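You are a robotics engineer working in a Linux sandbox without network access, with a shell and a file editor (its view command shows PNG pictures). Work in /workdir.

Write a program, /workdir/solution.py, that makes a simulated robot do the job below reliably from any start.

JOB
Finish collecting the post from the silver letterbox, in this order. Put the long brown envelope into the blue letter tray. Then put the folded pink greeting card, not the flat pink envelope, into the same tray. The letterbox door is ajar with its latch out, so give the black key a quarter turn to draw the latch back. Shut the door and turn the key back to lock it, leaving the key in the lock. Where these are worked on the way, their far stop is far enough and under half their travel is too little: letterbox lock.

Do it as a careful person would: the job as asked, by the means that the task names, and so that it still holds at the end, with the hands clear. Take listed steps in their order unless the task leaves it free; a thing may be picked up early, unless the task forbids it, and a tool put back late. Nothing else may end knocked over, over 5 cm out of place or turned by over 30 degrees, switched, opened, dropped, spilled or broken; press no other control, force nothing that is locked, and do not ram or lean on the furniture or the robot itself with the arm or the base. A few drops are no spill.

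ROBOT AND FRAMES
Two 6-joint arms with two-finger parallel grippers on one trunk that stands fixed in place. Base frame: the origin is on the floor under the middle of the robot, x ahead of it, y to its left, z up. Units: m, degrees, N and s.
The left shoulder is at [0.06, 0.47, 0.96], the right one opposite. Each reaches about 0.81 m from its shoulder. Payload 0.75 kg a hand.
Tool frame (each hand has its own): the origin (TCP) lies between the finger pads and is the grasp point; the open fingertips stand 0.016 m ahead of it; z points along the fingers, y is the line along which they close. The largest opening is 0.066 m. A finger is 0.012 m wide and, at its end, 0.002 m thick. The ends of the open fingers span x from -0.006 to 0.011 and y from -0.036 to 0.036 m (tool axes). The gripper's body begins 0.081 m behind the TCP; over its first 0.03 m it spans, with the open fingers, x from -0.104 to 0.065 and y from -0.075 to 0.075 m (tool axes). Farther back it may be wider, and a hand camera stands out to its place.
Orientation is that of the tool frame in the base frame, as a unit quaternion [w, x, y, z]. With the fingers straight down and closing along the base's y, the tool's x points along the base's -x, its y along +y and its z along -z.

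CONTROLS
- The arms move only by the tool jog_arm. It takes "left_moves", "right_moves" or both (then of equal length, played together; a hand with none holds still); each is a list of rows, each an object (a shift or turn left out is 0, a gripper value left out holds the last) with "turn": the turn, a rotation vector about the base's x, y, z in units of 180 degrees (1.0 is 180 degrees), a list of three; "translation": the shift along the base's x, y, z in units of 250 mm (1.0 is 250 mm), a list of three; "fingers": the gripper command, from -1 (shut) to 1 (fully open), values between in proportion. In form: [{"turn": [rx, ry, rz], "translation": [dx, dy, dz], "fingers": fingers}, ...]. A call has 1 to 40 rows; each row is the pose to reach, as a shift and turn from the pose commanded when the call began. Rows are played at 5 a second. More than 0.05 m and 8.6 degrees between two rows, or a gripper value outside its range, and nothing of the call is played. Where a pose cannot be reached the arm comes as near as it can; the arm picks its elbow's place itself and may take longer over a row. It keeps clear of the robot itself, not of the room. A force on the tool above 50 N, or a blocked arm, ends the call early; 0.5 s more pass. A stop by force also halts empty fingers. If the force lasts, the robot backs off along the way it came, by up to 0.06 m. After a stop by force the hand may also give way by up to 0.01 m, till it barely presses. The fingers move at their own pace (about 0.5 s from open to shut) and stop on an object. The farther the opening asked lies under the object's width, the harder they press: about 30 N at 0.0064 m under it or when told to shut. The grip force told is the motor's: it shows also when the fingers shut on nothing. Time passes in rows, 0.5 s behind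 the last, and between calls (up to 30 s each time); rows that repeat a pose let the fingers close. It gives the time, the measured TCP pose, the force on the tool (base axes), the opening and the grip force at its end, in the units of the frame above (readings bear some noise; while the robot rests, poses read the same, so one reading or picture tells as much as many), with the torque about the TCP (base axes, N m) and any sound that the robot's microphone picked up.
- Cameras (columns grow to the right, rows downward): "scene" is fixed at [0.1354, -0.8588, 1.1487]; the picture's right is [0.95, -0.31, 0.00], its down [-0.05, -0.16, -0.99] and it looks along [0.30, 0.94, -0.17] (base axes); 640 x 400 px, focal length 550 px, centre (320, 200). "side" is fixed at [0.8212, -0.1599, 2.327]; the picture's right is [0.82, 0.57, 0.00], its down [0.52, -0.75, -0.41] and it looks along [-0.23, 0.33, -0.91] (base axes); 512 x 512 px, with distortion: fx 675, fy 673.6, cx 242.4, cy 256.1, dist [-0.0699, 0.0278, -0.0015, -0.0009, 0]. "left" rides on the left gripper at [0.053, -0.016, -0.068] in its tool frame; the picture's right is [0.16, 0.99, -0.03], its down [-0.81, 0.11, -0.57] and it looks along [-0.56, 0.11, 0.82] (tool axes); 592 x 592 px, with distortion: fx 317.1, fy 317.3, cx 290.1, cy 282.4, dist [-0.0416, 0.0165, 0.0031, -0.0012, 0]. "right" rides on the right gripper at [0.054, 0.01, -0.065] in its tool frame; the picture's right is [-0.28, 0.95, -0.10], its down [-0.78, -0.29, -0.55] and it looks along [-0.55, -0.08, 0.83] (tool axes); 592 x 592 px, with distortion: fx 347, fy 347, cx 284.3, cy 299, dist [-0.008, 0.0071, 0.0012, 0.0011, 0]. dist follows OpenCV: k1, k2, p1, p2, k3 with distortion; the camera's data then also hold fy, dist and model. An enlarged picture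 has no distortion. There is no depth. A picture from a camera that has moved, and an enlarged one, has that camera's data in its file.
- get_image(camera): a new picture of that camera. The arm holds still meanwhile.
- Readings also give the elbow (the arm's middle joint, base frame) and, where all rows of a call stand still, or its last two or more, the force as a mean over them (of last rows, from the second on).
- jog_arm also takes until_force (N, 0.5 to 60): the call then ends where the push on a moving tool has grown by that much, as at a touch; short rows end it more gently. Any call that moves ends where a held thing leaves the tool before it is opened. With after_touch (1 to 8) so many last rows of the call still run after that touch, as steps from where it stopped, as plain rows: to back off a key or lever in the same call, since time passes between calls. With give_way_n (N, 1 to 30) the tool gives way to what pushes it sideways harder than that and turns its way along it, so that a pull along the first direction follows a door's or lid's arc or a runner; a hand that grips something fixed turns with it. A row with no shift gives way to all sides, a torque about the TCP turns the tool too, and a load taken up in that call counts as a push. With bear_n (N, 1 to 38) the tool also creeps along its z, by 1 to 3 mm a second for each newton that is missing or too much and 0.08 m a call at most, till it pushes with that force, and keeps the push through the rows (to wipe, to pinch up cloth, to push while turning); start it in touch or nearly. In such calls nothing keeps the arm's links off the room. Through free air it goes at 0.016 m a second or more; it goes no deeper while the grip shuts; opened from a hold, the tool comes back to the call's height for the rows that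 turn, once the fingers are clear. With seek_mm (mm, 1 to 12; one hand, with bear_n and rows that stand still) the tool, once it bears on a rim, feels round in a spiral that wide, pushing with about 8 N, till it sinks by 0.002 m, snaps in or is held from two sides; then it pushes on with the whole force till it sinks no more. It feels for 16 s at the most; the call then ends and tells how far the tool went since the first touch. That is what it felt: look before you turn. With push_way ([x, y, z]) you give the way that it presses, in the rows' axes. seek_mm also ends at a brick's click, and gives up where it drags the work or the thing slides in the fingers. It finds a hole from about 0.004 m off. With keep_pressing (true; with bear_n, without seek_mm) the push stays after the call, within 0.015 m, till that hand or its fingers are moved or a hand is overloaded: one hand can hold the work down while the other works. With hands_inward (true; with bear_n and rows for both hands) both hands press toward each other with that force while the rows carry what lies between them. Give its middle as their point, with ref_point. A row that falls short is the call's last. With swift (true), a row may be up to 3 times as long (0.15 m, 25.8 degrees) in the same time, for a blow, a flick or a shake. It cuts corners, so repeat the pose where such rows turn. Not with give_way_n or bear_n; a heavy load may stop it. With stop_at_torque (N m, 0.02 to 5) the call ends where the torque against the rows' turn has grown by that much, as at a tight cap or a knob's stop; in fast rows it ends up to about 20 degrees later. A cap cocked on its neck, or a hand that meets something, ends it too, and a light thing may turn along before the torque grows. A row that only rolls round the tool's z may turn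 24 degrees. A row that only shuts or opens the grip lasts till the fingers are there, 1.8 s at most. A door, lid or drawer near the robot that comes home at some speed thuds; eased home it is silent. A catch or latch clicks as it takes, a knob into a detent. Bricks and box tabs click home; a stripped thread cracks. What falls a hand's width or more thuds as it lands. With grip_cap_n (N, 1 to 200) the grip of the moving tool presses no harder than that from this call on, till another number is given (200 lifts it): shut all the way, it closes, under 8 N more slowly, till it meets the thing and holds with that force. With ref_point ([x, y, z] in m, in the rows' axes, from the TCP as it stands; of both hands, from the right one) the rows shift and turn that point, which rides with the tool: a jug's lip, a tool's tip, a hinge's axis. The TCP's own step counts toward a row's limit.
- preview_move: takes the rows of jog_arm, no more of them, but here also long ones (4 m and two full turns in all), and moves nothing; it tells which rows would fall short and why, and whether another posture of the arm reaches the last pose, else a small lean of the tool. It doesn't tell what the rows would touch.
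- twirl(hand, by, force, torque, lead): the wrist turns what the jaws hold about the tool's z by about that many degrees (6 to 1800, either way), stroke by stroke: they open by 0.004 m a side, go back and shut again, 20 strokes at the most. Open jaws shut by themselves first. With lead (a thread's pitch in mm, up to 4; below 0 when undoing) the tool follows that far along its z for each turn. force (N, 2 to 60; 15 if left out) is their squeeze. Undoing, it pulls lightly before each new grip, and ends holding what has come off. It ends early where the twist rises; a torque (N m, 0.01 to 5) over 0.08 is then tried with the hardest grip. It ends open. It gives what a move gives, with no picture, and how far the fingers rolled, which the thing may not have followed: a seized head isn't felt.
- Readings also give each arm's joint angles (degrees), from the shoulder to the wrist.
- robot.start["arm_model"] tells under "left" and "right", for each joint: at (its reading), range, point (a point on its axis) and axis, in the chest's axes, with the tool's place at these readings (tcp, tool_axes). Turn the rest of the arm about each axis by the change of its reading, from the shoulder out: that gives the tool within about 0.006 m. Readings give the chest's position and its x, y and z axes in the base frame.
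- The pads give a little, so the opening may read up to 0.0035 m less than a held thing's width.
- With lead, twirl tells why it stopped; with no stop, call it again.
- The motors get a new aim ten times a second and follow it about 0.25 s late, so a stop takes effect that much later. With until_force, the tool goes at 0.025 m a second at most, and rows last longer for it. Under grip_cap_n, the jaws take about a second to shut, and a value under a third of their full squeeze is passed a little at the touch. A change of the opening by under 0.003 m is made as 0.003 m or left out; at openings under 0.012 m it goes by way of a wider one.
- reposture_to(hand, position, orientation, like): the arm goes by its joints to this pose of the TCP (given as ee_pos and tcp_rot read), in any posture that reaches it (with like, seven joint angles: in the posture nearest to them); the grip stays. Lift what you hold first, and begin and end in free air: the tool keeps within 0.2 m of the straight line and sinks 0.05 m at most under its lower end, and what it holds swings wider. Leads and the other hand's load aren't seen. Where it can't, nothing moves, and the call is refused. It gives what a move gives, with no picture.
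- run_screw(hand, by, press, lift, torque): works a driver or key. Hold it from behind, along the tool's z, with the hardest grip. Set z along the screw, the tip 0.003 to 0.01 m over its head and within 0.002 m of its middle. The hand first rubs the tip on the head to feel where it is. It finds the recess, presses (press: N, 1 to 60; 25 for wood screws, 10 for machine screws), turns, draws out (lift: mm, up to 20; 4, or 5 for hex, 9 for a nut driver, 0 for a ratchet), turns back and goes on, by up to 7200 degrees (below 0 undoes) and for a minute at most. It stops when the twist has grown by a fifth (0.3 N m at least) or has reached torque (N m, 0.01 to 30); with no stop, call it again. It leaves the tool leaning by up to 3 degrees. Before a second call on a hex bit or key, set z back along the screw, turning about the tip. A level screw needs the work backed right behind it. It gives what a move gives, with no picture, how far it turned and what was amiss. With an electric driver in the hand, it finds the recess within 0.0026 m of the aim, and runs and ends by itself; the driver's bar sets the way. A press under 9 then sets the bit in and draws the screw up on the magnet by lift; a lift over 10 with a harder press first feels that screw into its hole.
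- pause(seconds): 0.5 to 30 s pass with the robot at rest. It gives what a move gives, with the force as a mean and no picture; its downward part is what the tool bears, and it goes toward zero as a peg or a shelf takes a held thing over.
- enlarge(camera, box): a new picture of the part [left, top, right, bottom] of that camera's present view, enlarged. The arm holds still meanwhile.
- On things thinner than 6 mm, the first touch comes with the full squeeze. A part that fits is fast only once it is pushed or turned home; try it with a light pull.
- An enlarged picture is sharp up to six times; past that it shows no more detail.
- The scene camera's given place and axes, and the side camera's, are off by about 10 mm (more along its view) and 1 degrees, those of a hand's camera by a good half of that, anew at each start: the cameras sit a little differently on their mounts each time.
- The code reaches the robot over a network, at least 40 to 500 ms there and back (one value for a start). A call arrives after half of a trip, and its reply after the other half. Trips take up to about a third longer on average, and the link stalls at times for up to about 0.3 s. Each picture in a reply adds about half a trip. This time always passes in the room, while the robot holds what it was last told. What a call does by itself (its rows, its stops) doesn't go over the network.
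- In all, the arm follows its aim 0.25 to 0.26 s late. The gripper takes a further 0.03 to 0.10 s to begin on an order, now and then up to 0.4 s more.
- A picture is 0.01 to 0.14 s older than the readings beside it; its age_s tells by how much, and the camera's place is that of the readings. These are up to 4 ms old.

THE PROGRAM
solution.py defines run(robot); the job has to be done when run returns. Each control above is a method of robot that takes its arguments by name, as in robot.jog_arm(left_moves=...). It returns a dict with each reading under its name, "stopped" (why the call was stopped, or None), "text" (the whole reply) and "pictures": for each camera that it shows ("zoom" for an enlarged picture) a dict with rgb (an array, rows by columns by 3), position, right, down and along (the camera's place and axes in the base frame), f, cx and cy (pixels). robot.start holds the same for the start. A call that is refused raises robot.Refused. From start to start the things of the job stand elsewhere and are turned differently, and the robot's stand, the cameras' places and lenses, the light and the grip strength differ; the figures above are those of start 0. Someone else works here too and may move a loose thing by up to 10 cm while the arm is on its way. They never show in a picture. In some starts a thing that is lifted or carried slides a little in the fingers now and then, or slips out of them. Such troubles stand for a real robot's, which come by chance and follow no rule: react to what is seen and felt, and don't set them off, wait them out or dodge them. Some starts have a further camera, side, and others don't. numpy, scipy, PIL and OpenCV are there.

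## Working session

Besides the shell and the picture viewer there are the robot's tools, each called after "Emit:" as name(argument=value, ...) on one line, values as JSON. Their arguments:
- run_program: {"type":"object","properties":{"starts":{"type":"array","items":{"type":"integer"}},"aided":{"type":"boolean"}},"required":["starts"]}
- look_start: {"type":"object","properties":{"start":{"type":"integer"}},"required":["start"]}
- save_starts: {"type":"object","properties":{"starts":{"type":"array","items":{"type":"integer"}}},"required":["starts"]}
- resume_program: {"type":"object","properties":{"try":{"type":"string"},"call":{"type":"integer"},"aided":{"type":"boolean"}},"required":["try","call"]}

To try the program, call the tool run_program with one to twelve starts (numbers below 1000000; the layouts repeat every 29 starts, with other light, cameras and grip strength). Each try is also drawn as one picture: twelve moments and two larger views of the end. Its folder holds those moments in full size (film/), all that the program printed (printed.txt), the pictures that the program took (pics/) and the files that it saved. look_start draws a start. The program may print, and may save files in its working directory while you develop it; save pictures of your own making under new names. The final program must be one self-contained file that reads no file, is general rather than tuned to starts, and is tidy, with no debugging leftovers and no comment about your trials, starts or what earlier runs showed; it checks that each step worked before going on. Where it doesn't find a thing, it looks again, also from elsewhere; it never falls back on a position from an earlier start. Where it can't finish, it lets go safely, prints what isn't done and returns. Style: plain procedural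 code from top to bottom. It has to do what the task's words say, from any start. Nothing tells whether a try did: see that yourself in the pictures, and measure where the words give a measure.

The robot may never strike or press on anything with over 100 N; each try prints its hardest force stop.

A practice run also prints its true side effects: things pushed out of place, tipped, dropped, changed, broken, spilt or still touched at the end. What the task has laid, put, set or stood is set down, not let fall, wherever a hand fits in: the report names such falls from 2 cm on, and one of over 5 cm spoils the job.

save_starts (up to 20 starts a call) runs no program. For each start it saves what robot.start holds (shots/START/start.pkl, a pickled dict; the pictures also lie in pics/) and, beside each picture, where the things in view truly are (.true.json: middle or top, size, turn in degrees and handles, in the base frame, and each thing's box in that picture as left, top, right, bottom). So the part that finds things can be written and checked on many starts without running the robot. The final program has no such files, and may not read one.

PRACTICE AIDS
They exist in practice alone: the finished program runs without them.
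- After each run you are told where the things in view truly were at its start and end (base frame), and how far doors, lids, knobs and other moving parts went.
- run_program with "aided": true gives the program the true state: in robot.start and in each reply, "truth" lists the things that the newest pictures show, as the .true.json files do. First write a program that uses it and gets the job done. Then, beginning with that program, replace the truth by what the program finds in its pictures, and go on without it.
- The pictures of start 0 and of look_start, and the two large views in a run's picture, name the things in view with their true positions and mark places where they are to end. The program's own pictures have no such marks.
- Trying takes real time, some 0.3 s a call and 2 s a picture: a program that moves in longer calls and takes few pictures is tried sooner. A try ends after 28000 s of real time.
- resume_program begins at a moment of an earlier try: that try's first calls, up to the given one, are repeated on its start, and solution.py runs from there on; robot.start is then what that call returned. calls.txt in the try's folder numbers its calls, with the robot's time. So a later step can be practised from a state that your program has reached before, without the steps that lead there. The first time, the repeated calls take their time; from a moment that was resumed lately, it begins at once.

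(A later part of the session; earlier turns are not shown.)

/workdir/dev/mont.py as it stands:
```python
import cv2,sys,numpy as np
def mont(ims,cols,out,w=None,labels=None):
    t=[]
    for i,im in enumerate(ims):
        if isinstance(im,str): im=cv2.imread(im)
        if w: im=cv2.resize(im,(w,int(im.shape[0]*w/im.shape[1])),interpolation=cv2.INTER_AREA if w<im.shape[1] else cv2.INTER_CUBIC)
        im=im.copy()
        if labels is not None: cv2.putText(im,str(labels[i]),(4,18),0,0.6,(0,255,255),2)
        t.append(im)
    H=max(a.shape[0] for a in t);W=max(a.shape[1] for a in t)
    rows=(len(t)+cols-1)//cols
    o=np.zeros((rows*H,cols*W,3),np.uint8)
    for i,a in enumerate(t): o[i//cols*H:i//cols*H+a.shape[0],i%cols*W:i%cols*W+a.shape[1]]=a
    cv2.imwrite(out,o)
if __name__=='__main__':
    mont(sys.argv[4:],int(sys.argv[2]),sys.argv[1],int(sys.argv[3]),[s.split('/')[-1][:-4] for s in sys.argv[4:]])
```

Emit:
run_program(starts=[6036,6037,6038,6039,6040,6041,6042,6043,6044,6045,6046,6047])

```text
start 6036: the program ran to its end; ended at 274 s after 141 calls; force stops 0; side effects: none; picture: runs/070_start6036/film.png
truly, at the start (base frame, m): brown envelope middle [0.651, 0.073, 0.984], turned -88.0 degrees; in tray middle [0.555, 0.415, 0.731], turned 137.0 degrees; greeting card middle [0.47, -0.213, 0.772], turned 74.0 degrees; letterbox lock middle [0.544, -0.012, 0.838], turned to 0.0 degrees (shut 0.0, open 90.0); letterbox door middle [0.563, 0.05, 0.833], turned to 25.0 degrees (shut 0.0, open 112.0); black key middle [0.533, 0.001, 0.838], turned -23.0 degrees
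truly, at the end (base frame, m): brown envelope middle [0.593, 0.416, 0.704], turned 45.0 degrees; in tray middle [0.555, 0.415, 0.731], turned 137.0 degrees; greeting card middle [0.569, 0.401, 0.731], turned -142.0 degrees; letterbox lock middle [0.622, -0.022, 0.838], turned to 0.0 degrees (shut 0.0, open 90.0); letterbox door middle [0.608, 0.042, 0.833], turned to 0.0 degrees (shut 0.0, open 112.0)
truly, parts that move: letterbox lock turns from 0 (shut) to 90 (open) degrees: 0 at the start, 0 to 90 on the way, 0 at the end; letterbox door turns from 0 (shut) to 112 (open) degrees: 25 at the start, -0 to 25 on the way, 0 at the end

start 6037: the program ran to its end; ended at 346 s after 170 calls; force stops 0; side effects: none; picture: runs/070_start6037/film.png
truly, at the start (base frame, m): brown envelope middle [0.66, 0.051, 0.965], turned -87.0 degrees; in tray middle [0.394, 0.347, 0.715], turned -154.0 degrees; greeting card middle [0.489, -0.204, 0.755], turned 130.0 degrees; letterbox lock middle [0.556, -0.035, 0.821], turned to 0.0 degrees (shut 0.0, open 90.0); letterbox door middle [0.574, 0.027, 0.816], turned to 25.0 degrees (shut 0.0, open 112.0); black key middle [0.545, -0.023, 0.821], turned -22.0 degrees
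truly, at the end (base frame, m): brown envelope middle [0.392, 0.349, 0.688], turned -83.0 degrees; in tray middle [0.394, 0.347, 0.715], turned -154.0 degrees; greeting card middle [0.375, 0.33, 0.716], turned -1.0 degrees; letterbox lock middle [0.628, -0.038, 0.821], turned to 0.1 degrees (shut 0.0, open 90.0); letterbox door middle [0.607, 0.023, 0.816], turned to 0.0 degrees (shut 0.0, open 112.0)
truly, parts that move: letterbox lock turns from 0 (shut) to 90 (open) degrees: 0 at the start, 0 to 90 on the way, 0.1 at the end; letterbox door turns from 0 (shut) to 112 (open) degrees: 25 at the start, -0 to 25 on the way, 0 at the end

start 6038: the program ran to its end; ended at 318 s after 136 calls; force stops 0; side effects: brown envelope was let fall 2 cm into its place; picture: runs/070_start6038/film.png
truly, at the start (base frame, m): brown envelope middle [0.506, -0.494, 0.988], turned -141.0 degrees; in tray middle [0.652, -0.117, 0.734], turned 48.0 degrees; greeting card middle [0.263, -0.233, 0.775], turned -168.0 degrees; letterbox lock middle [0.372, -0.462, 0.842], turned to 0.0 degrees (shut 0.0, open 90.0); letterbox door middle [0.433, -0.439, 0.837], turned to 25.0 degrees (shut 0.0, open 112.0); black key middle [0.376, -0.445, 0.842], turned -76.0 degrees; letterbox middle [0.477, -0.505, 0.845], turned -141.0 degrees
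truly, at the end (base frame, m): brown envelope middle [0.668, -0.153, 0.707], turned -60.0 degrees; in tray middle [0.652, -0.117, 0.734], turned 48.0 degrees; greeting card middle [0.682, -0.109, 0.734], turned -101.0 degrees; letterbox door middle [0.453, -0.476, 0.837], turned to 0.0 degrees (shut 0.0, open 112.0); black key middle [0.404, -0.506, 0.842], turned -48.0 degrees; letterbox middle [0.482, -0.509, 0.845], turned -139.0 degrees
truly, parts that move: letterbox lock turns from 0 (shut) to 90 (open) degrees: 0 at the start, 0 to 90 on the way, 0.1 at the end; letterbox door turns from 0 (shut) to 112 (open) degrees: 25 at the start, -0 to 25 on the way, 0 at the end

start 6039: the program ran to its end; ended at 306 s after 148 calls; force stops 0; side effects: none; picture: runs/070_start6039/film.png
truly, at the start (base frame, m): brown envelope middle [0.617, 0.094, 0.929], turned -85.0 degrees; in tray middle [0.424, 0.383, 0.69], turned -68.0 degrees; greeting card middle [0.399, -0.038, 0.728], turned -110.0 degrees; letterbox lock middle [0.521, 0.008, 0.792], turned to 0.0 degrees (shut 0.0, open 90.0); letterbox door middle [0.536, 0.068, 0.787], turned to 25.0 degrees (shut 0.0, open 112.0); black key middle [0.51, 0.019, 0.791], turned -20.0 degrees; letterbox middle [0.611, 0.068, 0.795], turned -85.0 degrees; kitchen roll middle [0.725, 0.227, 0.766], turned -5.0 degrees
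truly, at the end (base frame, m): brown envelope middle [0.466, 0.398, 0.664], turned 21.0 degrees; in tray middle [0.424, 0.383, 0.69], turned -68.0 degrees; greeting card middle [0.441, 0.372, 0.691], turned 99.0 degrees; letterbox lock middle [0.593, 0.006, 0.792], turned to 0.1 degrees (shut 0.0, open 90.0); letterbox door middle [0.574, 0.065, 0.787], turned to 0.1 degrees (shut 0.0, open 112.0)
truly, parts that move: letterbox lock turns from 0 (shut) to 90 (open) degrees: 0 at the start, 0 to 90 on the way, 0.1 at the end; letterbox door turns from 0 (shut) to 112 (open) degrees: 25 at the start, -0 to 25 on the way, 0.1 at the end

start 6040: the program ran to its end; ended at 347 s after 162 calls; force stops 0; side effects: none; picture: runs/070_start6040/film.png
truly, at the start (base frame, m): brown envelope middle [0.627, 0.026, 0.953], turned -89.0 degrees; in tray middle [0.432, 0.325, 0.71], turned 92.0 degrees; greeting card middle [0.384, -0.348, 0.749], turned -126.0 degrees; letterbox lock middle [0.523, -0.055, 0.813], turned to 0.0 degrees (shut 0.0, open 90.0); letterbox door middle [0.542, 0.005, 0.808], turned to 25.0 degrees (shut 0.0, open 112.0); black key middle [0.512, -0.042, 0.813], turned -24.0 degrees; letterbox middle [0.618, -0.001, 0.816], turned -89.0 degrees
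truly, at the end (base frame, m): brown envelope middle [0.461, 0.323, 0.684], turned 3.0 degrees; in tray middle [0.432, 0.325, 0.71], turned 92.0 degrees; greeting card middle [0.482, 0.302, 0.711], turned 69.0 degrees; letterbox lock middle [0.594, -0.069, 0.813], turned to 0.1 degrees (shut 0.0, open 90.0); letterbox door middle [0.583, -0.007, 0.808], turned to 0.1 degrees (shut 0.0, open 112.0)
truly, parts that move: letterbox lock turns from 0 (shut) to 90 (open) degrees: 0 at the start, 0 to 90 on the way, 0.1 at the end; letterbox door turns from 0 (shut) to 112 (open) degrees: 25 at the start, -0 to 25 on the way, 0.1 at the end; cabinet door turns from 0 (shut) to 115 (open) degrees: 0 at the start, 0 to 0 on the way, 0 at the end

start 6041: the program ran to its end; ended at 246 s after 130 calls; force stops 0; side effects: none; picture: runs/070_start6041/film.png
truly, at the start (base frame, m): brown envelope middle [0.626, 0.031, 0.943], turned -90.0 degrees; in tray middle [0.419, 0.306, 0.701], turned -82.0 degrees; greeting card middle [0.412, -0.146, 0.74], turned -32.0 degrees; letterbox lock middle [0.521, -0.048, 0.804], turned to 0.0 degrees (shut 0.0, open 90.0); letterbox door middle [0.542, 0.011, 0.799], turned to 25.0 degrees (shut 0.0, open 112.0); black key middle [0.511, -0.035, 0.803], turned -25.0 degrees; letterbox middle [0.617, 0.004, 0.806], turned -90.0 degrees
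truly, at the end (base frame, m): brown envelope middle [0.466, 0.312, 0.675], turned 7.0 degrees; in tray middle [0.419, 0.306, 0.701], turned -82.0 degrees; greeting card middle [0.439, 0.328, 0.701], turned -45.0 degrees; letterbox lock middle [0.589, -0.059, 0.804], turned to 0.1 degrees (shut 0.0, open 90.0); letterbox door middle [0.58, 0.003, 0.799], turned to 0.2 degrees (shut 0.0, open 112.0)
truly, parts that move: letterbox lock turns from 0 (shut) to 90 (open) degrees: 0 at the start, 0 to 90 on the way, 0.1 at the end; letterbox door turns from 0 (shut) to 112 (open) degrees: 25 at the start, -0 to 25 on the way, 0.2 at the end

start 6042: the program ran to its end; ended at 250 s after 124 calls; force stops 0; side effects: none; picture: runs/070_start6042/film.png
truly, at the start (base frame, m): brown envelope middle [0.483, 0.452, 0.94], turned -50.0 degrees; in tray middle [0.161, 0.649, 0.7], turned 159.0 degrees; greeting card middle [0.267, 0.201, 0.738], turned -93.0 degrees; letterbox lock middle [0.454, 0.326, 0.802], turned to 0.0 degrees (shut 0.0, open 90.0); letterbox door middle [0.431, 0.384, 0.797], turned to 25.0 degrees (shut 0.0, open 112.0); black key middle [0.438, 0.329, 0.801], turned 15.0 degrees; letterbox middle [0.493, 0.426, 0.805], turned -50.0 degrees
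truly, at the end (base frame, m): brown envelope middle [0.15, 0.603, 0.674], turned -111.0 degrees; in tray middle [0.161, 0.649, 0.7], turned 159.0 degrees; greeting card middle [0.152, 0.607, 0.7], turned 165.0 degrees; letterbox lock middle [0.511, 0.358, 0.802], turned to 0.0 degrees (shut 0.0, open 90.0); letterbox door middle [0.465, 0.399, 0.797], turned to -0.0 degrees (shut 0.0, open 112.0)
truly, parts that move: letterbox lock turns from 0 (shut) to 90 (open) degrees: 0 at the start, 0 to 90 on the way, 0 at the end; letterbox door turns from 0 (shut) to 112 (open) degrees: 25 at the start, -0 to 25 on the way, -0 at the end

start 6043: the program ran to its end; ended at 337 s after 133 calls; force stops 0; side effects: none; picture: runs/070_start6043/film.png
truly, at the start (base frame, m): brown envelope middle [0.451, 0.504, 0.971], turned -46.0 degrees; in tray middle [0.126, 0.671, 0.722], turned 59.0 degrees; greeting card middle [0.302, 0.224, 0.762], turned -99.0 degrees; letterbox lock middle [0.429, 0.371, 0.828], turned to 0.0 degrees (shut 0.0, open 90.0); letterbox door middle [0.402, 0.429, 0.823], turned to 25.0 degrees (shut 0.0, open 112.0); black key middle [0.413, 0.373, 0.828], turned 19.0 degrees; letterbox middle [0.463, 0.478, 0.831], turned -46.0 degrees
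truly, at the end (base frame, m): brown envelope middle [0.162, 0.676, 0.695], turned -38.0 degrees; in tray middle [0.126, 0.671, 0.722], turned 59.0 degrees; greeting card middle [0.122, 0.672, 0.723], turned 67.0 degrees; letterbox lock middle [0.487, 0.409, 0.828], turned to 0.1 degrees (shut 0.0, open 90.0); letterbox door middle [0.437, 0.449, 0.823], turned to 0.0 degrees (shut 0.0, open 112.0); letterbox middle [0.466, 0.479, 0.831], turned -44.0 degrees; black key middle [0.472, 0.403, 0.828], turned 46.0 degrees
truly, parts that move: letterbox lock turns from 0 (shut) to 90 (open) degrees: 0 at the start, 0 to 90 on the way, 0.1 at the end; letterbox door turns from 0 (shut) to 112 (open) degrees: 25 at the start, -0 to 25 on the way, 0 at the end

start 6044: the program ran to its end; ended at 329 s after 156 calls; force stops 0; side effects: none; picture: runs/070_start6044/film.png
truly, at the start (base frame, m): brown envelope middle [0.62, 0.007, 0.933], turned -96.0 degrees; in tray middle [0.55, 0.315, 0.693], turned -94.0 degrees; greeting card middle [0.499, -0.248, 0.732], turned 95.0 degrees; letterbox lock middle [0.509, -0.059, 0.795], turned to 0.0 degrees (shut 0.0, open 90.0); letterbox door middle [0.535, -0.003, 0.79], turned to 25.0 degrees (shut 0.0, open 112.0); black key middle [0.5, -0.045, 0.795], turned -31.0 degrees; letterbox middle [0.609, -0.018, 0.798], turned -96.0 degrees
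truly, at the end (base frame, m): brown envelope middle [0.597, 0.313, 0.667], turned -4.0 degrees; in tray middle [0.55, 0.315, 0.693], turned -94.0 degrees; greeting card middle [0.556, 0.313, 0.694], turned 89.0 degrees; letterbox lock middle [0.58, -0.072, 0.795], turned to 0.7 degrees (shut 0.0, open 90.0); letterbox door middle [0.576, -0.011, 0.79], turned to 0.2 degrees (shut 0.0, open 112.0)
truly, parts that move: letterbox lock turns from 0 (shut) to 90 (open) degrees: 0 at the start, 0 to 90 on the way, 0.7 at the end; letterbox door turns from 0 (shut) to 112 (open) degrees: 25 at the start, -0 to 25 on the way, 0.2 at the end; cabinet door turns from 0 (shut) to 115 (open) degrees: 0 at the start, 0 to 0 on the way, 0 at the end; letter scale tare button slides from 0 (shut) to 2 (open) mm: -0 at the start, -0 to -0 on the way, -0 at the end

start 6045: the program ran to its end; ended at 315 s after 158 calls; force stops 0; side effects: none; picture: runs/070_start6045/film.png
truly, at the start (base frame, m): brown envelope middle [0.636, 0.047, 0.986], turned -89.0 degrees; in tray middle [0.453, 0.402, 0.732], turned 167.0 degrees; greeting card middle [0.251, -0.246, 0.773], turned -144.0 degrees; letterbox lock middle [0.527, -0.038, 0.84], turned to 0.0 degrees (shut 0.0, open 90.0); letterbox door middle [0.548, 0.024, 0.835], turned to 25.0 degrees (shut 0.0, open 112.0); black key middle [0.516, -0.025, 0.839], turned -24.0 degrees
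truly, at the end (base frame, m): brown envelope middle [0.433, 0.362, 0.705], turned -111.0 degrees; in tray middle [0.453, 0.402, 0.732], turned 167.0 degrees; greeting card middle [0.433, 0.406, 0.733], turned -38.0 degrees; letterbox lock middle [0.595, -0.045, 0.84], turned to 0.1 degrees (shut 0.0, open 90.0); letterbox door middle [0.584, 0.02, 0.835], turned to 0.2 degrees (shut 0.0, open 112.0)
truly, parts that move: letterbox lock turns from 0 (shut) to 90 (open) degrees: 0 at the start, 0 to 90 on the way, 0.1 at the end; letterbox door turns from 0 (shut) to 112 (open) degrees: 25 at the start, -0 to 25 on the way, 0.2 at the end

start 6046: the program ran to its end; ended at 323 s after 143 calls; force stops 0; side effects: none; picture: runs/070_start6046/film.png
truly, at the start (base frame, m): brown envelope middle [0.622, 0.107, 0.967], turned -85.0 degrees; in tray middle [0.454, 0.379, 0.716], turned -21.0 degrees; greeting card middle [0.312, -0.049, 0.756], turned -119.0 degrees; letterbox lock middle [0.521, 0.016, 0.822], turned to 0.0 degrees (shut 0.0, open 90.0); letterbox door middle [0.537, 0.079, 0.817], turned to 25.0 degrees (shut 0.0, open 112.0); black key middle [0.51, 0.028, 0.822], turned -20.0 degrees
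truly, at the end (base frame, m): brown envelope middle [0.472, 0.419, 0.689], turned 69.0 degrees; in tray middle [0.454, 0.379, 0.716], turned -21.0 degrees; greeting card middle [0.454, 0.396, 0.716], turned -13.0 degrees; letterbox lock middle [0.595, 0.012, 0.822], turned to 0.0 degrees (shut 0.0, open 90.0); letterbox door middle [0.577, 0.074, 0.817], turned to 0.2 degrees (shut 0.0, open 112.0)
truly, parts that move: letterbox lock turns from 0 (shut) to 90 (open) degrees: 0 at the start, 0 to 90 on the way, 0 at the end; letterbox door turns from 0 (shut) to 112 (open) degrees: 25 at the start, -0 to 25 on the way, 0.2 at the end; cabinet door turns from 0 (shut) to 115 (open) degrees: 0 at the start, 0 to 0 on the way, 0 at the end

start 6047: the program ran to its end; ended at 450 s after 195 calls; force stops 0; side effects: none; picture: runs/070_start6047/film.png
truly, at the start (base frame, m): brown envelope middle [0.622, -0.025, 0.935], turned -94.0 degrees; in tray middle [0.609, 0.284, 0.692], turned 17.0 degrees; greeting card middle [0.394, -0.35, 0.731], turned -87.0 degrees; letterbox lock middle [0.512, -0.096, 0.795], turned to 0.0 degrees (shut 0.0, open 90.0); letterbox door middle [0.536, -0.038, 0.79], turned to 25.0 degrees (shut 0.0, open 112.0); black key middle [0.502, -0.082, 0.795], turned -29.0 degrees; letterbox middle [0.611, -0.051, 0.798], turned -94.0 degrees
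truly, at the end (base frame, m): brown envelope middle [0.614, 0.259, 0.666], turned -75.0 degrees; in tray middle [0.609, 0.284, 0.692], turned 17.0 degrees; greeting card middle [0.615, 0.248, 0.693], turned 100.0 degrees; letterbox lock middle [0.581, -0.112, 0.795], turned to 0.0 degrees (shut 0.0, open 90.0); letterbox door middle [0.575, -0.05, 0.79], turned to -0.0 degrees (shut 0.0, open 112.0)
truly, parts that move: letterbox lock turns from 0 (shut) to 90 (open) degrees: 0 at the start, 0 to 90 on the way, 0 at the end; letterbox door turns from 0 (shut) to 112 (open) degrees: 25 at the start, -0 to 25 on the way, -0 at the end; letter scale tare button slides from 0 (shut) to 2 (open) mm: -0 at the start, -0 to -0 on the way, -0 at the end
```

View /workdir/runs/070_start6047/film.png

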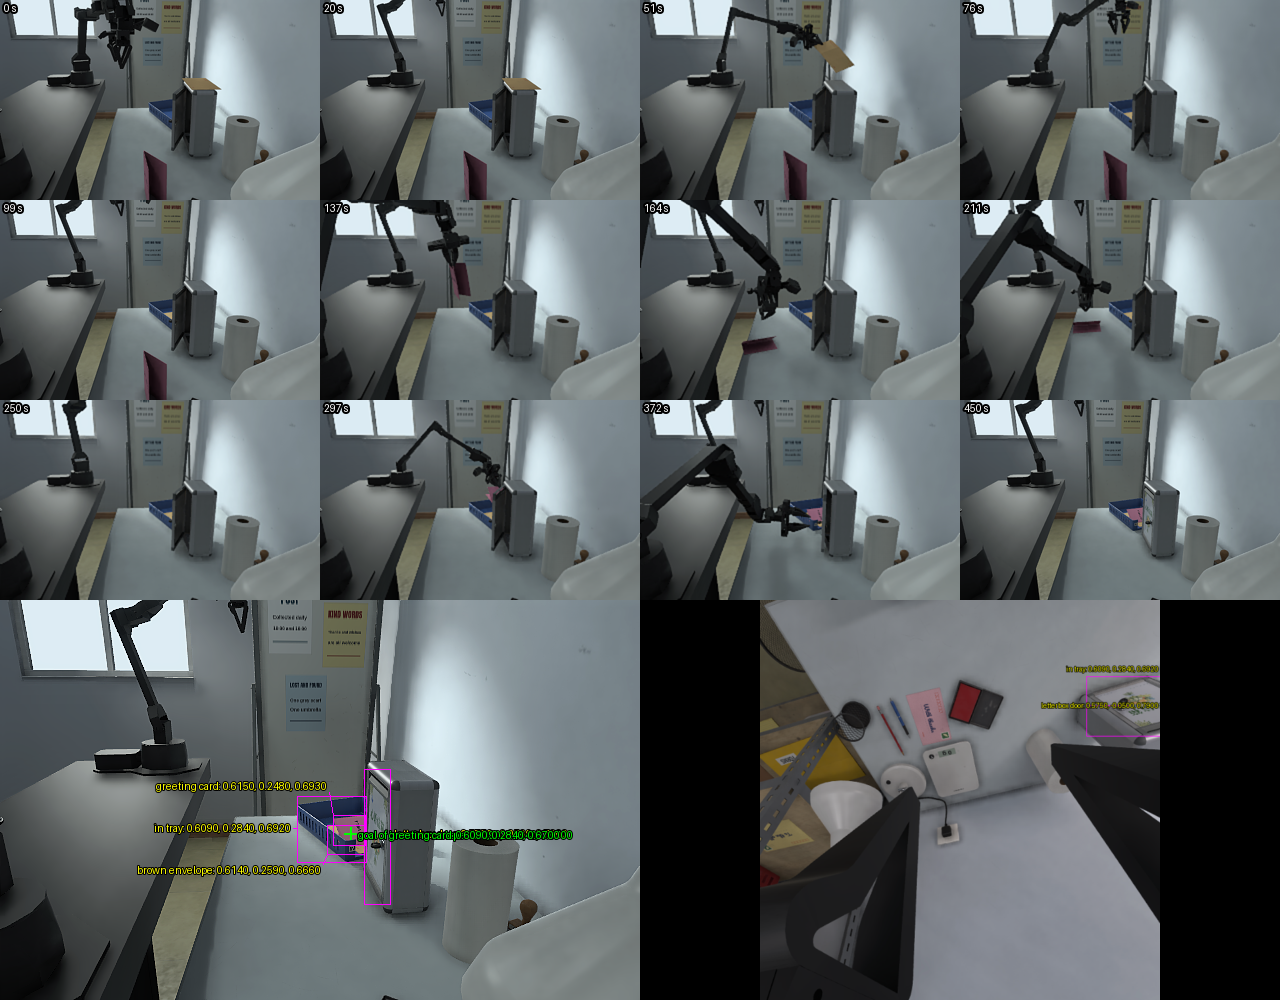

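```bash
cd /workdir; for d in runs/070_*; do echo "$d: $(cat $d/printed.txt | tr '\n' ' ')"; done
```

```text
runs/070_start6036: 
runs/070_start6037: 
runs/070_start6038: 
runs/070_start6039: 
runs/070_start6040: 
runs/070_start6041: 
runs/070_start6042: 
runs/070_start6043: 
runs/070_start6044: 
runs/070_start6045: 
runs/070_start6046: 
runs/070_start6047: 
```

```bash
cd /workdir && ls runs/070_start6047 runs/070_start6047/film | head -40; head -c 1500 runs/070_start6047/calls.txt; echo; grep -il "left the tool\|stopp" runs/070_*/calls.txt; grep -i "left the\|stop" runs/070_*/calls.txt | cut -c1-250 | head -30
```

```text
runs/070_start6047:
calls.txt
film
film.png
pics
printed.txt
solution.py

runs/070_start6047/film:
00_0s.png
01_20s.png
02_51s.png
03_76s.png
04_99s.png
05_137s.png
06_164s.png
07_211s.png
08_250s.png
09_297s.png
10_372s.png
11_450s.png
1 0.9 s reposture_to
2 3.8 s jog_arm
3 4.9 s pause
4 5.1 s get_image
5 7.5 s jog_arm
6 8.7 s pause
7 8.9 s get_image
8 10.7 s reposture_to
9 13.2 s jog_arm
10 14.4 s pause
11 14.6 s get_image
12 17.0 s jog_arm
13 18.1 s pause
14 18.3 s get_image
15 19.7 s get_image
16 20.0 s get_image
17 29.9 s jog_arm
18 31.1 s pause
19 31.2 s get_image
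20 32.3 s jog_arm
21 33.5 s pause
22 33.7 s get_image
23 36.5 s jog_arm
24 37.8 s jog_arm
25 39.1 s jog_arm
26 40.8 s jog_arm
27 42.0 s pause
28 42.1 s get_image
29 51.1 s jog_arm
30 53.5 s jog_arm
31 54.7 s pause
32 54.9 s get_image
33 60.3 s jog_arm
34 61.8 s jog_arm
35 63.1 s jog_arm
36 68.0 s jog_arm
37 69.5 s jog_arm
38 76.0 s jog_arm
39 77.2 s pause
40 77.4 s get_image
41 86.3 s jog_arm
42 90.3 s jog_arm
43 91.5 s pause
44 91.7 s get_image
45 97.5 s jog_arm
46 98.7 s pause
47 98.9 s get_image
48 99.2 s get_image
49 99.5 s get_image
50 111.5 s jog_arm
51 112.6 s pause
52 112.8 s get_image
53 113.9 s jog_arm
54 115.1 s pause
55 115.2 s get_image
56 117.3 s jog_arm
57 118.8 s jog_arm
58 120.1 s jog_arm
59 121.4 s jog_arm
60 123.5 s jog_arm
61 124.7 s pause
62 124.8 s get_image
63 136.5 s jog_arm
64 138.8 s jog_arm
65 140.5 s jog_arm
66 142.0 s jog_arm
67 143.9 s jog_arm
68 145.2 s jog_arm
69 147.9 s jog_arm
70 152.7 s jog_arm
71 153.9 s pause
72 154.1 s get_image
73 154.4 s get_image
74 154.7 s get_image
75 163.8 s jog_arm
76 165.0 s pause
77 165.2 s get_image
78 166.4 s jog_arm
79 167.6 s pause
80 167.8 s get_image
81 171.3 s jog_arm
82 1
```

```bash
cd /workdir && ls runs/070_start6047/pics | grep png | tr '\n' ' '; sed -n 82,135p runs/070_start6047/calls.txt | tr '\n' ';'; for d in runs/070_*; do echo "$d $(ls $d/pics | grep -c scene.png)"; done
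```

```text
000_left.png 000_right.png 000_scene.png 000_side.png 004_left.png 008_left.png 013_right.png 017_right.png 018_scene.png 019_side.png 023_left.png 026_left.png 034_left.png 039_left.png 050_left.png 056_right.png 060_right.png 061_scene.png 062_side.png 066_right.png 069_right.png 078_right.png 091_right.png 092_scene.png 093_side.png 097_right.png 100_right.png 108_right.png 124_left.png 125_scene.png 126_side.png 129_left.png 132_left.png 140_left.png 147_left.png 152_left.png 157_left.png 164_left.png 168_right.png 178_right.png 182_right.png 199_right.png 203_right.png 207_right.png 227_right.png 231_right.png 82 172.6 s jog_arm;83 173.9 s jog_arm;84 175.2 s jog_arm;85 177.0 s jog_arm;86 178.2 s pause;87 178.4 s get_image;88 189.5 s jog_arm;89 198.2 s jog_arm;90 200.6 s jog_arm;91 202.1 s jog_arm;92 203.6 s jog_arm;93 205.2 s jog_arm;94 206.6 s jog_arm;95 211.4 s jog_arm;96 217.7 s jog_arm;97 221.8 s jog_arm;98 223.0 s pause;99 223.2 s get_image;100 223.4 s get_image;101 223.7 s get_image;102 228.2 s jog_arm;103 229.4 s pause;104 229.6 s get_image;105 231.1 s jog_arm;106 232.2 s pause;107 232.4 s get_image;108 234.1 s jog_arm;109 235.6 s jog_arm;110 236.8 s jog_arm;111 238.2 s jog_arm;112 240.0 s jog_arm;113 241.2 s pause;114 241.4 s get_image;115 250.4 s jog_arm;116 259.1 s jog_arm;117 262.6 s jog_arm;118 263.7 s pause;119 263.9 s get_image;120 273.2 s jog_arm;121 279.9 s jog_arm;122 281.1 s pause;123 281.3 s get_image;124 290.4 s jog_arm;125 296.6 s jog_arm;126 297.8 s pause;127 298.0 s get_image;128 301.7 s jog_arm;129 303.0 s jog_arm;130 305.9 s jog_arm;131 313.1 s jog_arm;132 314.3 s pause;133 314.5 s get_image;134 318.6 s jog_arm;135 323.5 s jog_arm;runs/070_start6036 2
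runs/070_start6037 5
runs/070_start6038 2
runs/070_start6039 2
runs/070_start6040 3
runs/070_start6041 2
runs/070_start6042 2
runs/070_start6043 2
runs/070_start6044 3
runs/070_start6045 3
runs/070_start6046 2
runs/070_start6047 5
```

```bash
cd /workdir && P=runs/070_start6047/pics; Q=runs/070_start6037/pics; ls $Q | grep png | tr '\n' ' '; python3 dev/mont.py tmp/m.png 4 320 $P/078_right.png $P/091_right.png $P/092_scene.png $P/125_scene.png $(ls $Q/*scene.png | tail -3) $(ls runs/070_start6040/pics/*scene.png | tail -1) $(ls runs/070_start6044/pics/*scene.png | tail -1) $(ls runs/070_start6045/pics/*scene.png | tail -1)
```

```text
000_left.png 000_right.png 000_scene.png 000_side.png 004_left.png 008_left.png 013_right.png 017_right.png 018_scene.png 019_side.png 023_left.png 027_left.png 028_scene.png 029_side.png 033_left.png 037_left.png 038_scene.png 039_side.png 043_left.png 046_left.png 054_left.png 058_left.png 067_left.png 072_right.png 076_right.png 084_right.png 098_left.png 099_scene.png 100_side.png 103_left.png 106_left.png 114_left.png 119_left.png 127_left.png 130_left.png 135_left.png 152_left.png 158_right.png 163_right.png 191_right.png 194_right.png 199_right.png 
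```

View /workdir/tmp/m.png

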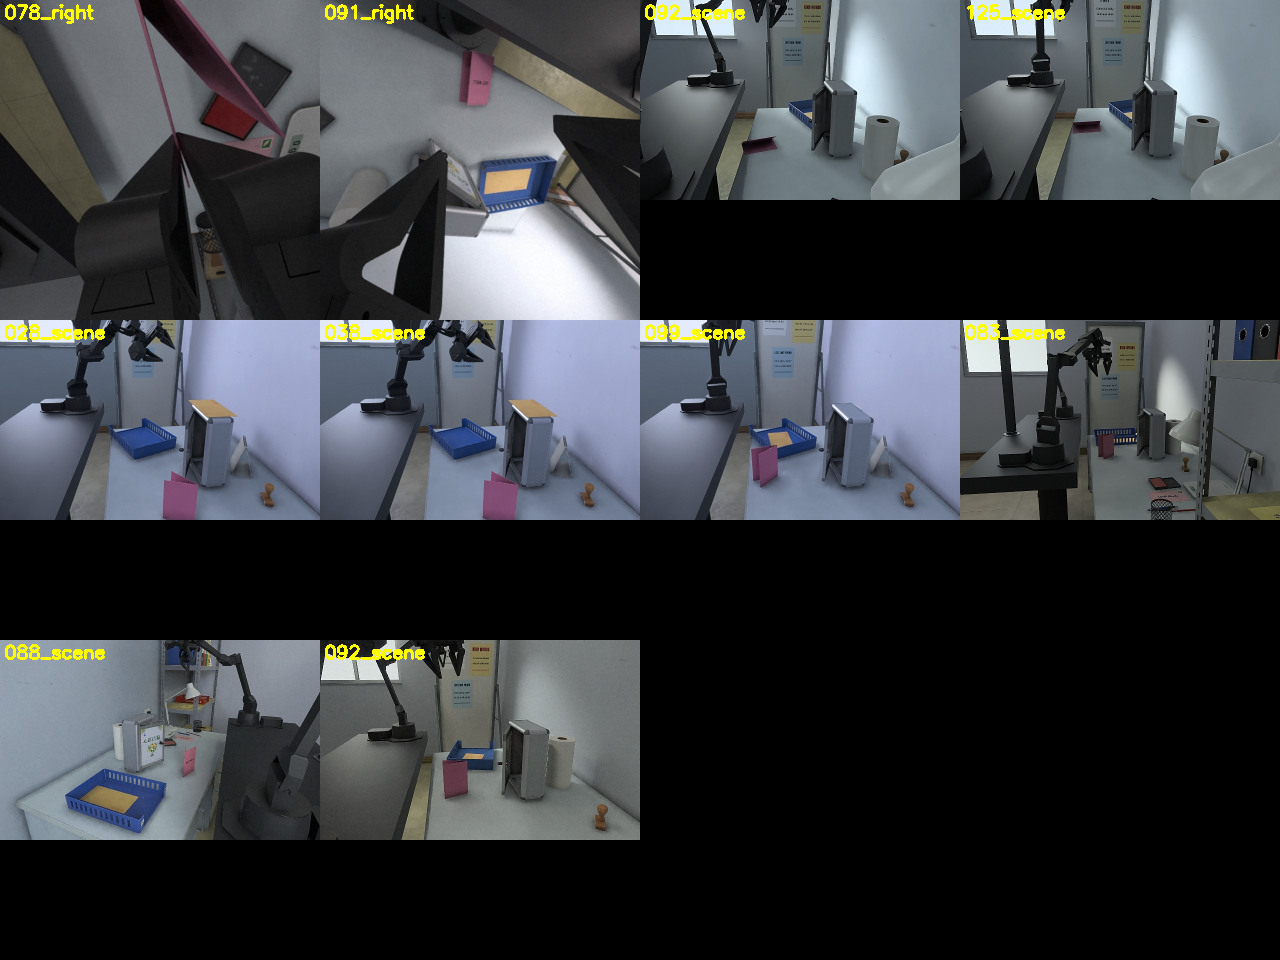

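```bash
cd /workdir && cat dev/g.py | head -70; cat dev/b.sh; sed -n 1,60p dev/spy.py 2>/dev/null; ls dev | tr '\n' ' '
```

```text
# anomaly digest: python3 dev/g.py RUN [starts]
from lib import *
import re
for d in sorted(glob.glob(f'/workdir/runs/{sys.argv[1]}_start*'),key=lambda d:int(d.split('start')[-1])):
    i=int(d.split('start')[-1])
    if sys.argv[2:] and str(i) not in sys.argv[2:]: continue
    L=load(sys.argv[1],i); o=''; last={}; p=p0=None; st=0
    for e in L:
        c=e['call']
        if e['kind']=='note':
            t=e['text']
            if t.startswith('pick'): o+=' %d%s%s'%(c,t[5].upper(),t.split()[-3][0])
            elif t.startswith('held'): o+=' %dK'%c
            elif t.startswith('push'): o+=' %dP'%c
            elif t.startswith('STOP'): o+=' %dSTOP(%s)'%(c,'slip' if 'left the tool' in t else t[20:70])
            elif t.startswith('ASTRAY'): o+=' %dA'%c
            elif t.startswith('REFUSED'): o+=' %dREF'%c
            elif t.startswith('look '): o+=' %d?%s'%(c,t[5]) if not t.startswith('look tray') else ''
            elif t.startswith('chi') and int(t[3:])>25: o+=' %d%s'%(c,t)
            elif t.startswith('mount') and float(t.split()[1])<.85: o+=' '+t
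            elif t.startswith('door') and float(t.split()[1])<.63: o+='d'
            elif t.startswith('BOX') and 'DNone' not in t and abs(float(t.split()[1])-float(re.search(r'D([-\d.]+)',t)[1]))>2.5: o+=' %d%s'%(c,t)
            elif t.startswith('KEY') and 'LNone' not in t and abs(float(t.split()[1])-float(re.search(r'L([-\d.]+)',t)[1]))>11: o+=' %d%s'%(c,t)
            elif t.startswith('END') and 'None' not in t[:9] or t.startswith('Trace'): o+=' '+t[-200:]
            continue
        for n,T in e['truth'].items():
            if n in('brown envelope','greeting card','black key') or 'letterbox' in n: continue
            if n in last and np.linalg.norm(np.subtract(T['centre'],last[n]))>0.006: o+=' %d<%s %.0f>'%(c,n,1000*np.linalg.norm(np.subtract(T['centre'],last[n])))
            last[n]=T['centre']
        if 'letterbox lock' in e['truth'] and 'letterbox door' in e['truth']:
            K=e['all']['letterbox lock']; D=e['all']['letterbox door']; y=heading(K['axis'])+D['now']
            p=np.array(D['pivot'])-turn(Z,y)[:3,:3]@BOX_HINGE,y; p0=p0 or p
    print('%d/%d'%(i,i%29),o,'| box %.0fmm %+.0f'%(1000*np.linalg.norm(p[0]-p0[0]),p[1]-p0[1]) if p else '',' '.join(L[-1]['text'].split()[-2:]) if L[-1]['kind']=='note' else '')
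cd /workdir; cat src/p*.py "$@" dev/x.py > solution.py; python3 -c "import solution"
a1.py a10.py a11.py a12.py a13.py a14.py a15.py a16.py a17.py a18.py a19.py a2.py a20.py a21.py a22.py a23.py a24.py a25.py a26.py a27.py a28.py a29.py a3.py a30.py a31.py a32.py a33.py a34.py a35.py a36.py a37.py a38.py a39.py a4.py a40.py a41.py a42.py a43.py a44.py a45.py a46.py a47.py a48.py a49.py a5.py a50.py a51.py a52.py a53.py a54.py a55.py a56.py a6.py a60.py a61.py a62.py a63.py a64.py a7.py a8.py a9.py b.sh cam.py e1.py e10.py e11.py e12.py e13.py e14.py e15.py e16.py e17.py e17b.py e18.py e19.py e2.py e20.py e21.py e22.py e23.py e24.py e3.py e4.py e5.py e6.py e7.py e8.py e9.py ed.py exp.py f.sh g.py geo.py j.py k.py kin.py lib.py mont.py pic.py q.py r.py res.py s.py s2.sh slide.py tab.py v.py x.py 
```

```bash
cd /workdir && sed -n 95,302p src/p1_arm.py
```

```text
OTHER = {"left": "right", "right": "left"}
SHOULDER = {"left": np.array([0.06, 0.47, 0.96]), "right": np.array([0.06, -0.47, 0.96])}
JOINT_SIGN = {"left": np.array([-1, 1, 1, -1, 1, -1]), "right": np.ones(6)}
UPPER_ARM, FOREARM, WRIST_TO_TCP, ELBOW_OFFSET = 0.3059, 0.3, 0.1997, 11.23
JOINT_LOW = np.array([-170, -75, 22, -171, -102, -171])
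JOINT_HIGH = np.array([170, 69, 165, 171, 123, 171])
FULL_OPENING, FULL_SQUEEZE, GENTLE_SQUEEZE = 0.066, 200, 11
PADS = np.array([0.0025, 0, 0.013])  # where the fingers pinch, in the tool frame


def link_poses(hand, joints):
    """Frames of upper arm (at the shoulder), forearm (at the elbow) and tool; z runs along each."""
    q = np.moveaxis(np.asarray(joints, float), -1, 0)
    upper = shift(*SHOULDER[hand]) @ turn(Z, q[0]) @ turn(Y, q[1] + ELBOW_OFFSET)
    fore = upper @ shift(z=UPPER_ARM) @ turn(Y, q[2] - ELBOW_OFFSET)
    wrist = fore @ shift(z=FOREARM) @ turn(Z, q[3]) @ turn(Y, q[4]) @ turn(Z, q[5])
    return upper, fore, wrist @ shift(z=WRIST_TO_TCP)


def tool_pose(hand, joints):
    return link_poses(hand, joints)[2]


def joints_for(hand, poses, bend):
    """Joint angles for tool poses, with the wrist bent the way of bend (+1 or -1)."""
    wrist = poses[..., :3, 3] - WRIST_TO_TCP * poses[..., :3, 2] - SHOULDER[hand]
    x, y, z = np.moveaxis(wrist, -1, 0)
    cosine = (x * x + y * y + z * z - UPPER_ARM**2 - FOREARM**2) / (2 * UPPER_ARM * FOREARM)
    elbow = np.arccos(np.clip(cosine, -1, 0.985))
    lean = np.arctan2(np.hypot(x, y), z)
    lean = lean - np.arctan2(FOREARM * np.sin(elbow), UPPER_ARM + FOREARM * np.cos(elbow))
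    waist, lean, elbow = np.degrees([np.arctan2(y, x), lean, elbow])
    m = turn(Y, -lean - elbow) @ turn(Z, -waist) @ poses
    angles = np.degrees([np.arctan2(bend * m[..., 1, 2], bend * m[..., 0, 2]),
                         bend * np.arccos(np.clip(m[..., 2, 2], -1, 1)),
                         np.arctan2(bend * m[..., 2, 1], -bend * m[..., 2, 0])])
    return np.stack([waist, lean - ELBOW_OFFSET, elbow + ELBOW_OFFSET, *angles], axis=-1)


# ---------------------------------------------------------------- moving

# Each arm's true joint angles are those that it reads plus an offset, which the cameras measure.
arms = {hand: {"offset": np.zeros(6), "trim": np.zeros(6), "slipped": False} for hand in HANDS}


def set_offset(hand, offset):
    joints = arms[hand]["read"] + offset
    arms[hand].update(offset=offset, joints=joints, pose=tool_pose(hand, joints))


def take_readings(reply):
    for hand in HANDS:
        w, x, y, z = reply[hand + "_tcp_rot"]
        pose = shift(*reply[hand + "_ee_pos"])
        pose[:3, :3] = Rotation.from_quat([x, y, z, w]).as_matrix()
        joints = np.delete(reply[hand + "_joint angles"], 2) * JOINT_SIGN[hand]
        finer = joints_for(hand, pose, 1 if joints[4] > 0 else -1)
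        arms[hand].update(opening=reply[hand + "_grip_width"],
                          read=finer if np.abs(finer - joints).max() < 0.7 else joints)
        set_offset(hand, arms[hand]["offset"])


def command_for(hand, joints, way):
    """The command that brings the soft joints to these angles, moving each the given way."""
    load = 0.4 + 4.0 * np.sin(np.radians(joints[1] + joints[2]))
    load += 6.6 * np.sin(np.radians(joints[1] + ELBOW_OFFSET))
    sag = np.array([0, 0.17 + 0.159 * load, 0.3, 0, 0.17, 0])
    friction = np.array([0.14, 0.44 + 0.089 * abs(load), 0.42, 0.15, 0.27, 0.1])
    return joints - arms[hand]["offset"] - arms[hand]["trim"] - sag + way * friction


def reposture(robot, hand, command):
    """Go to a command by the joints. Returns whether the arm did."""
    pose = tool_pose(hand, command)
    x, y, z, w = Rotation.from_matrix(pose[:3, :3]).as_quat()
    try:
        reply = robot.reposture_to(hand=hand, position=pose[:3, 3].tolist(), orientation=[w, x, y, z],
                                   like=np.insert(command * JOINT_SIGN[hand], 2, 0).tolist())
    except robot.Refused:
        return False
    take_readings(reply)
    arms[hand]["aim"] = arms[hand]["read"] if reply["stopped"] else command
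    return not reply["stopped"]


def reset_aim(robot, hand):
    """Command the pose that the arm rests in, so that later rows count from a known pose."""
    arms[hand]["aim"] = arms[hand]["read"]
    reposture(robot, hand, command_for(hand, arms[hand]["joints"], 0))


def subdivide(hand, start, end, step, angle):
    """Joint angles from start (left out) to end, so close that the tool moves by step and angle."""
    probe = tool_pose(hand, np.linspace(start, end, 9))
    moves = np.linalg.norm(np.diff(probe[:, :3, 3], axis=0), axis=1)
    traces = np.einsum("nij,nij->n", probe[1:, :3, :3], probe[:-1, :3, :3])
    spins = np.degrees(np.arccos(np.clip((traces - 1) / 2, -1, 1)))
    count = max(8 * moves.max() / step, 8 * spins.max() / angle, np.abs(end - start).max() / angle)
    return list(np.linspace(start, end, int(count) + 2)[1:])


def play(robot, hand, commands, opening, **options):
    """Send joint commands as tool rows. Returns whether all of them were played."""
    arm = arms[hand]
    for first in range(0, len(commands), 40):
        chunk, rows = commands[first:first + 40], []
        for pose in tool_pose(hand, chunk):
            move, spin = difference(tool_pose(hand, arm["aim"]), pose)
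            rows.append({"translation": (move / 0.25).tolist(), "turn": (spin / 180).tolist()})
            if opening is not None:
                rows[-1]["fingers"] = float(2 * opening / FULL_OPENING - 1)
        try:
            reply = robot.jog_arm(**{hand + "_moves": rows}, **options)
        except robot.Refused:
            reset_aim(robot, hand)
            return False
        take_readings(reply)
        arm.update(aim=chunk[-1], slipped="left the tool" in str(reply["stopped"]))
        if reply["stopped"] or "out of reach" in reply["text"] or np.abs(arm["read"] - arm["aim"]).max() > 12:
            note("ASTRAY", arm["joints"], arm["aim"], [l[-75:] for l in reply["text"].split("\n") if "out of reach" in l])
            reset_aim(robot, hand)
            return False
    return True


def aimed_by_wrist(hand, joints, pose):
    """The joint angles with the wrist turned so that the pads come nearest to their place in a pose."""
    wrist = apply(tool_pose(hand, joints), [0, 0, -WRIST_TO_TCP])
    arm = pose[:3, :3] @ (PADS + [0, 0, WRIST_TO_TCP])
    wanted = apply(pose, PADS) - wrist
    aimed = nudge([*wrist, *np.cross(arm, wanted) / (arm @ wanted)])
    aimed[:3, :3] = aimed[:3, :3] @ pose[:3, :3]
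    return joints + wrap(joints_for(hand, aimed @ shift(z=WRIST_TO_TCP), np.sign(joints[4])) - joints)


def within_range(hand, joints):
    """The nearest joint angles that the arm has; the wrist makes up for shoulder and elbow."""
    offset = arms[hand]["offset"]
    nearest = np.clip(joints, JOINT_LOW - 2 + offset, JOINT_HIGH + 0.3 + offset)
    return nearest if np.allclose(nearest[:3], joints[:3]) else aimed_by_wrist(hand, nearest, tool_pose(hand, joints))


def with_wrist_flips(start, path):
    """Add corners so that the other joints rest while the wrist bends through straight."""
    corners = [start]
    for corner in path:
        last = corners[-1]
        if last[4] * corner[4] < 0:
            straight = last + (corner - last) * last[4] / (last[4] - corner[4])
            corners += [straight + [0, 0, 0, 0, np.clip(end[4], -18, 18), 0] for end in (last, corner)]
        corners.append(corner)
    return corners[1:]


def follow(robot, hand, path, step=0.035, opening=None, swift=False):
    """Move through joint angles. Returns whether the move ran to its end."""
    arm = arms[hand]
    previous = resting = arm["joints"]
    commands, way = [arm["aim"]], np.zeros(6)
    for corner in with_wrist_flips(previous, [within_range(hand, joints) for joints in path]):
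        for previous in subdivide(hand, previous, corner, step, min(7.5, 3 + 200 * step)):
            moving = np.abs(previous - resting) > 0.1
            way = np.where(moving, np.sign(previous - resting), way)
            resting = np.where(moving, previous, resting)
            commands += subdivide(hand, commands[-1], command_for(hand, previous, way), 0.048, 8.3)
    return play(robot, hand, commands[:0:-3 if swift else -1][::-1], opening, swift=swift)


def straight_path(hand, joints, poses, step=0.015):
    """Joint angles that lead the tool from a posture straight through the poses."""
    way = [tool_pose(hand, joints)]
    for pose in np.reshape(poses, (-1, 4, 4)):
        way.extend(between(way[-1], pose, step))
    path = joints_for(hand, np.array(way[1:]), np.sign(joints[4]))
    return np.unwrap(np.vstack([joints, path]), period=360, axis=0)[1:]


def glide(robot, hand, poses, step=0.015, opening=None):
    return follow(robot, hand, straight_path(hand, arms[hand]["joints"], poses, step), 1.2 * step, opening)


def pads_miss(hand, pose):
    """How far the pads lie beside and short of their place in the given pose."""
    miss = apply(inverse(arms[hand]["pose"]) @ pose, PADS) - PADS
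    return np.hypot(*miss[:2]), miss[2]


def settle(robot, hand, pose, tolerance=0.002):
    """Go to a pose in free air and correct until the readings agree with it."""
    arm = arms[hand]
    for _ in range(8):
        beside, short = pads_miss(hand, pose)
        turned = np.linalg.norm(difference(arm["pose"], pose)[1])
        note("~%.0f/%.0f" % (beside * 1000, short * 1000))
        if beside > 0.008 or abs(short) > 1.5 * tolerance or turned > 5:
            goal = within_range(hand, straight_path(hand, arm["joints"], pose)[-1])
            if not glide(robot, hand, pose):
                return False
            arm["trim"] = np.clip(arm["trim"] + 0.3 * np.clip(arm["joints"] - goal, -1, 1), -1.5, 1.5)
        elif beside > tolerance:
            follow(robot, hand, [aimed_by_wrist(hand, arm["joints"], pose)])
        else:
            break
    return np.hypot(*pads_miss(hand, pose)) < 0.005


def set_opening(robot, hand, opening, squeeze=FULL_SQUEEZE):
    play(robot, hand, [command_for(hand, arms[hand]["joints"], 0)] * 3, opening, grip_cap_n=squeeze)
```

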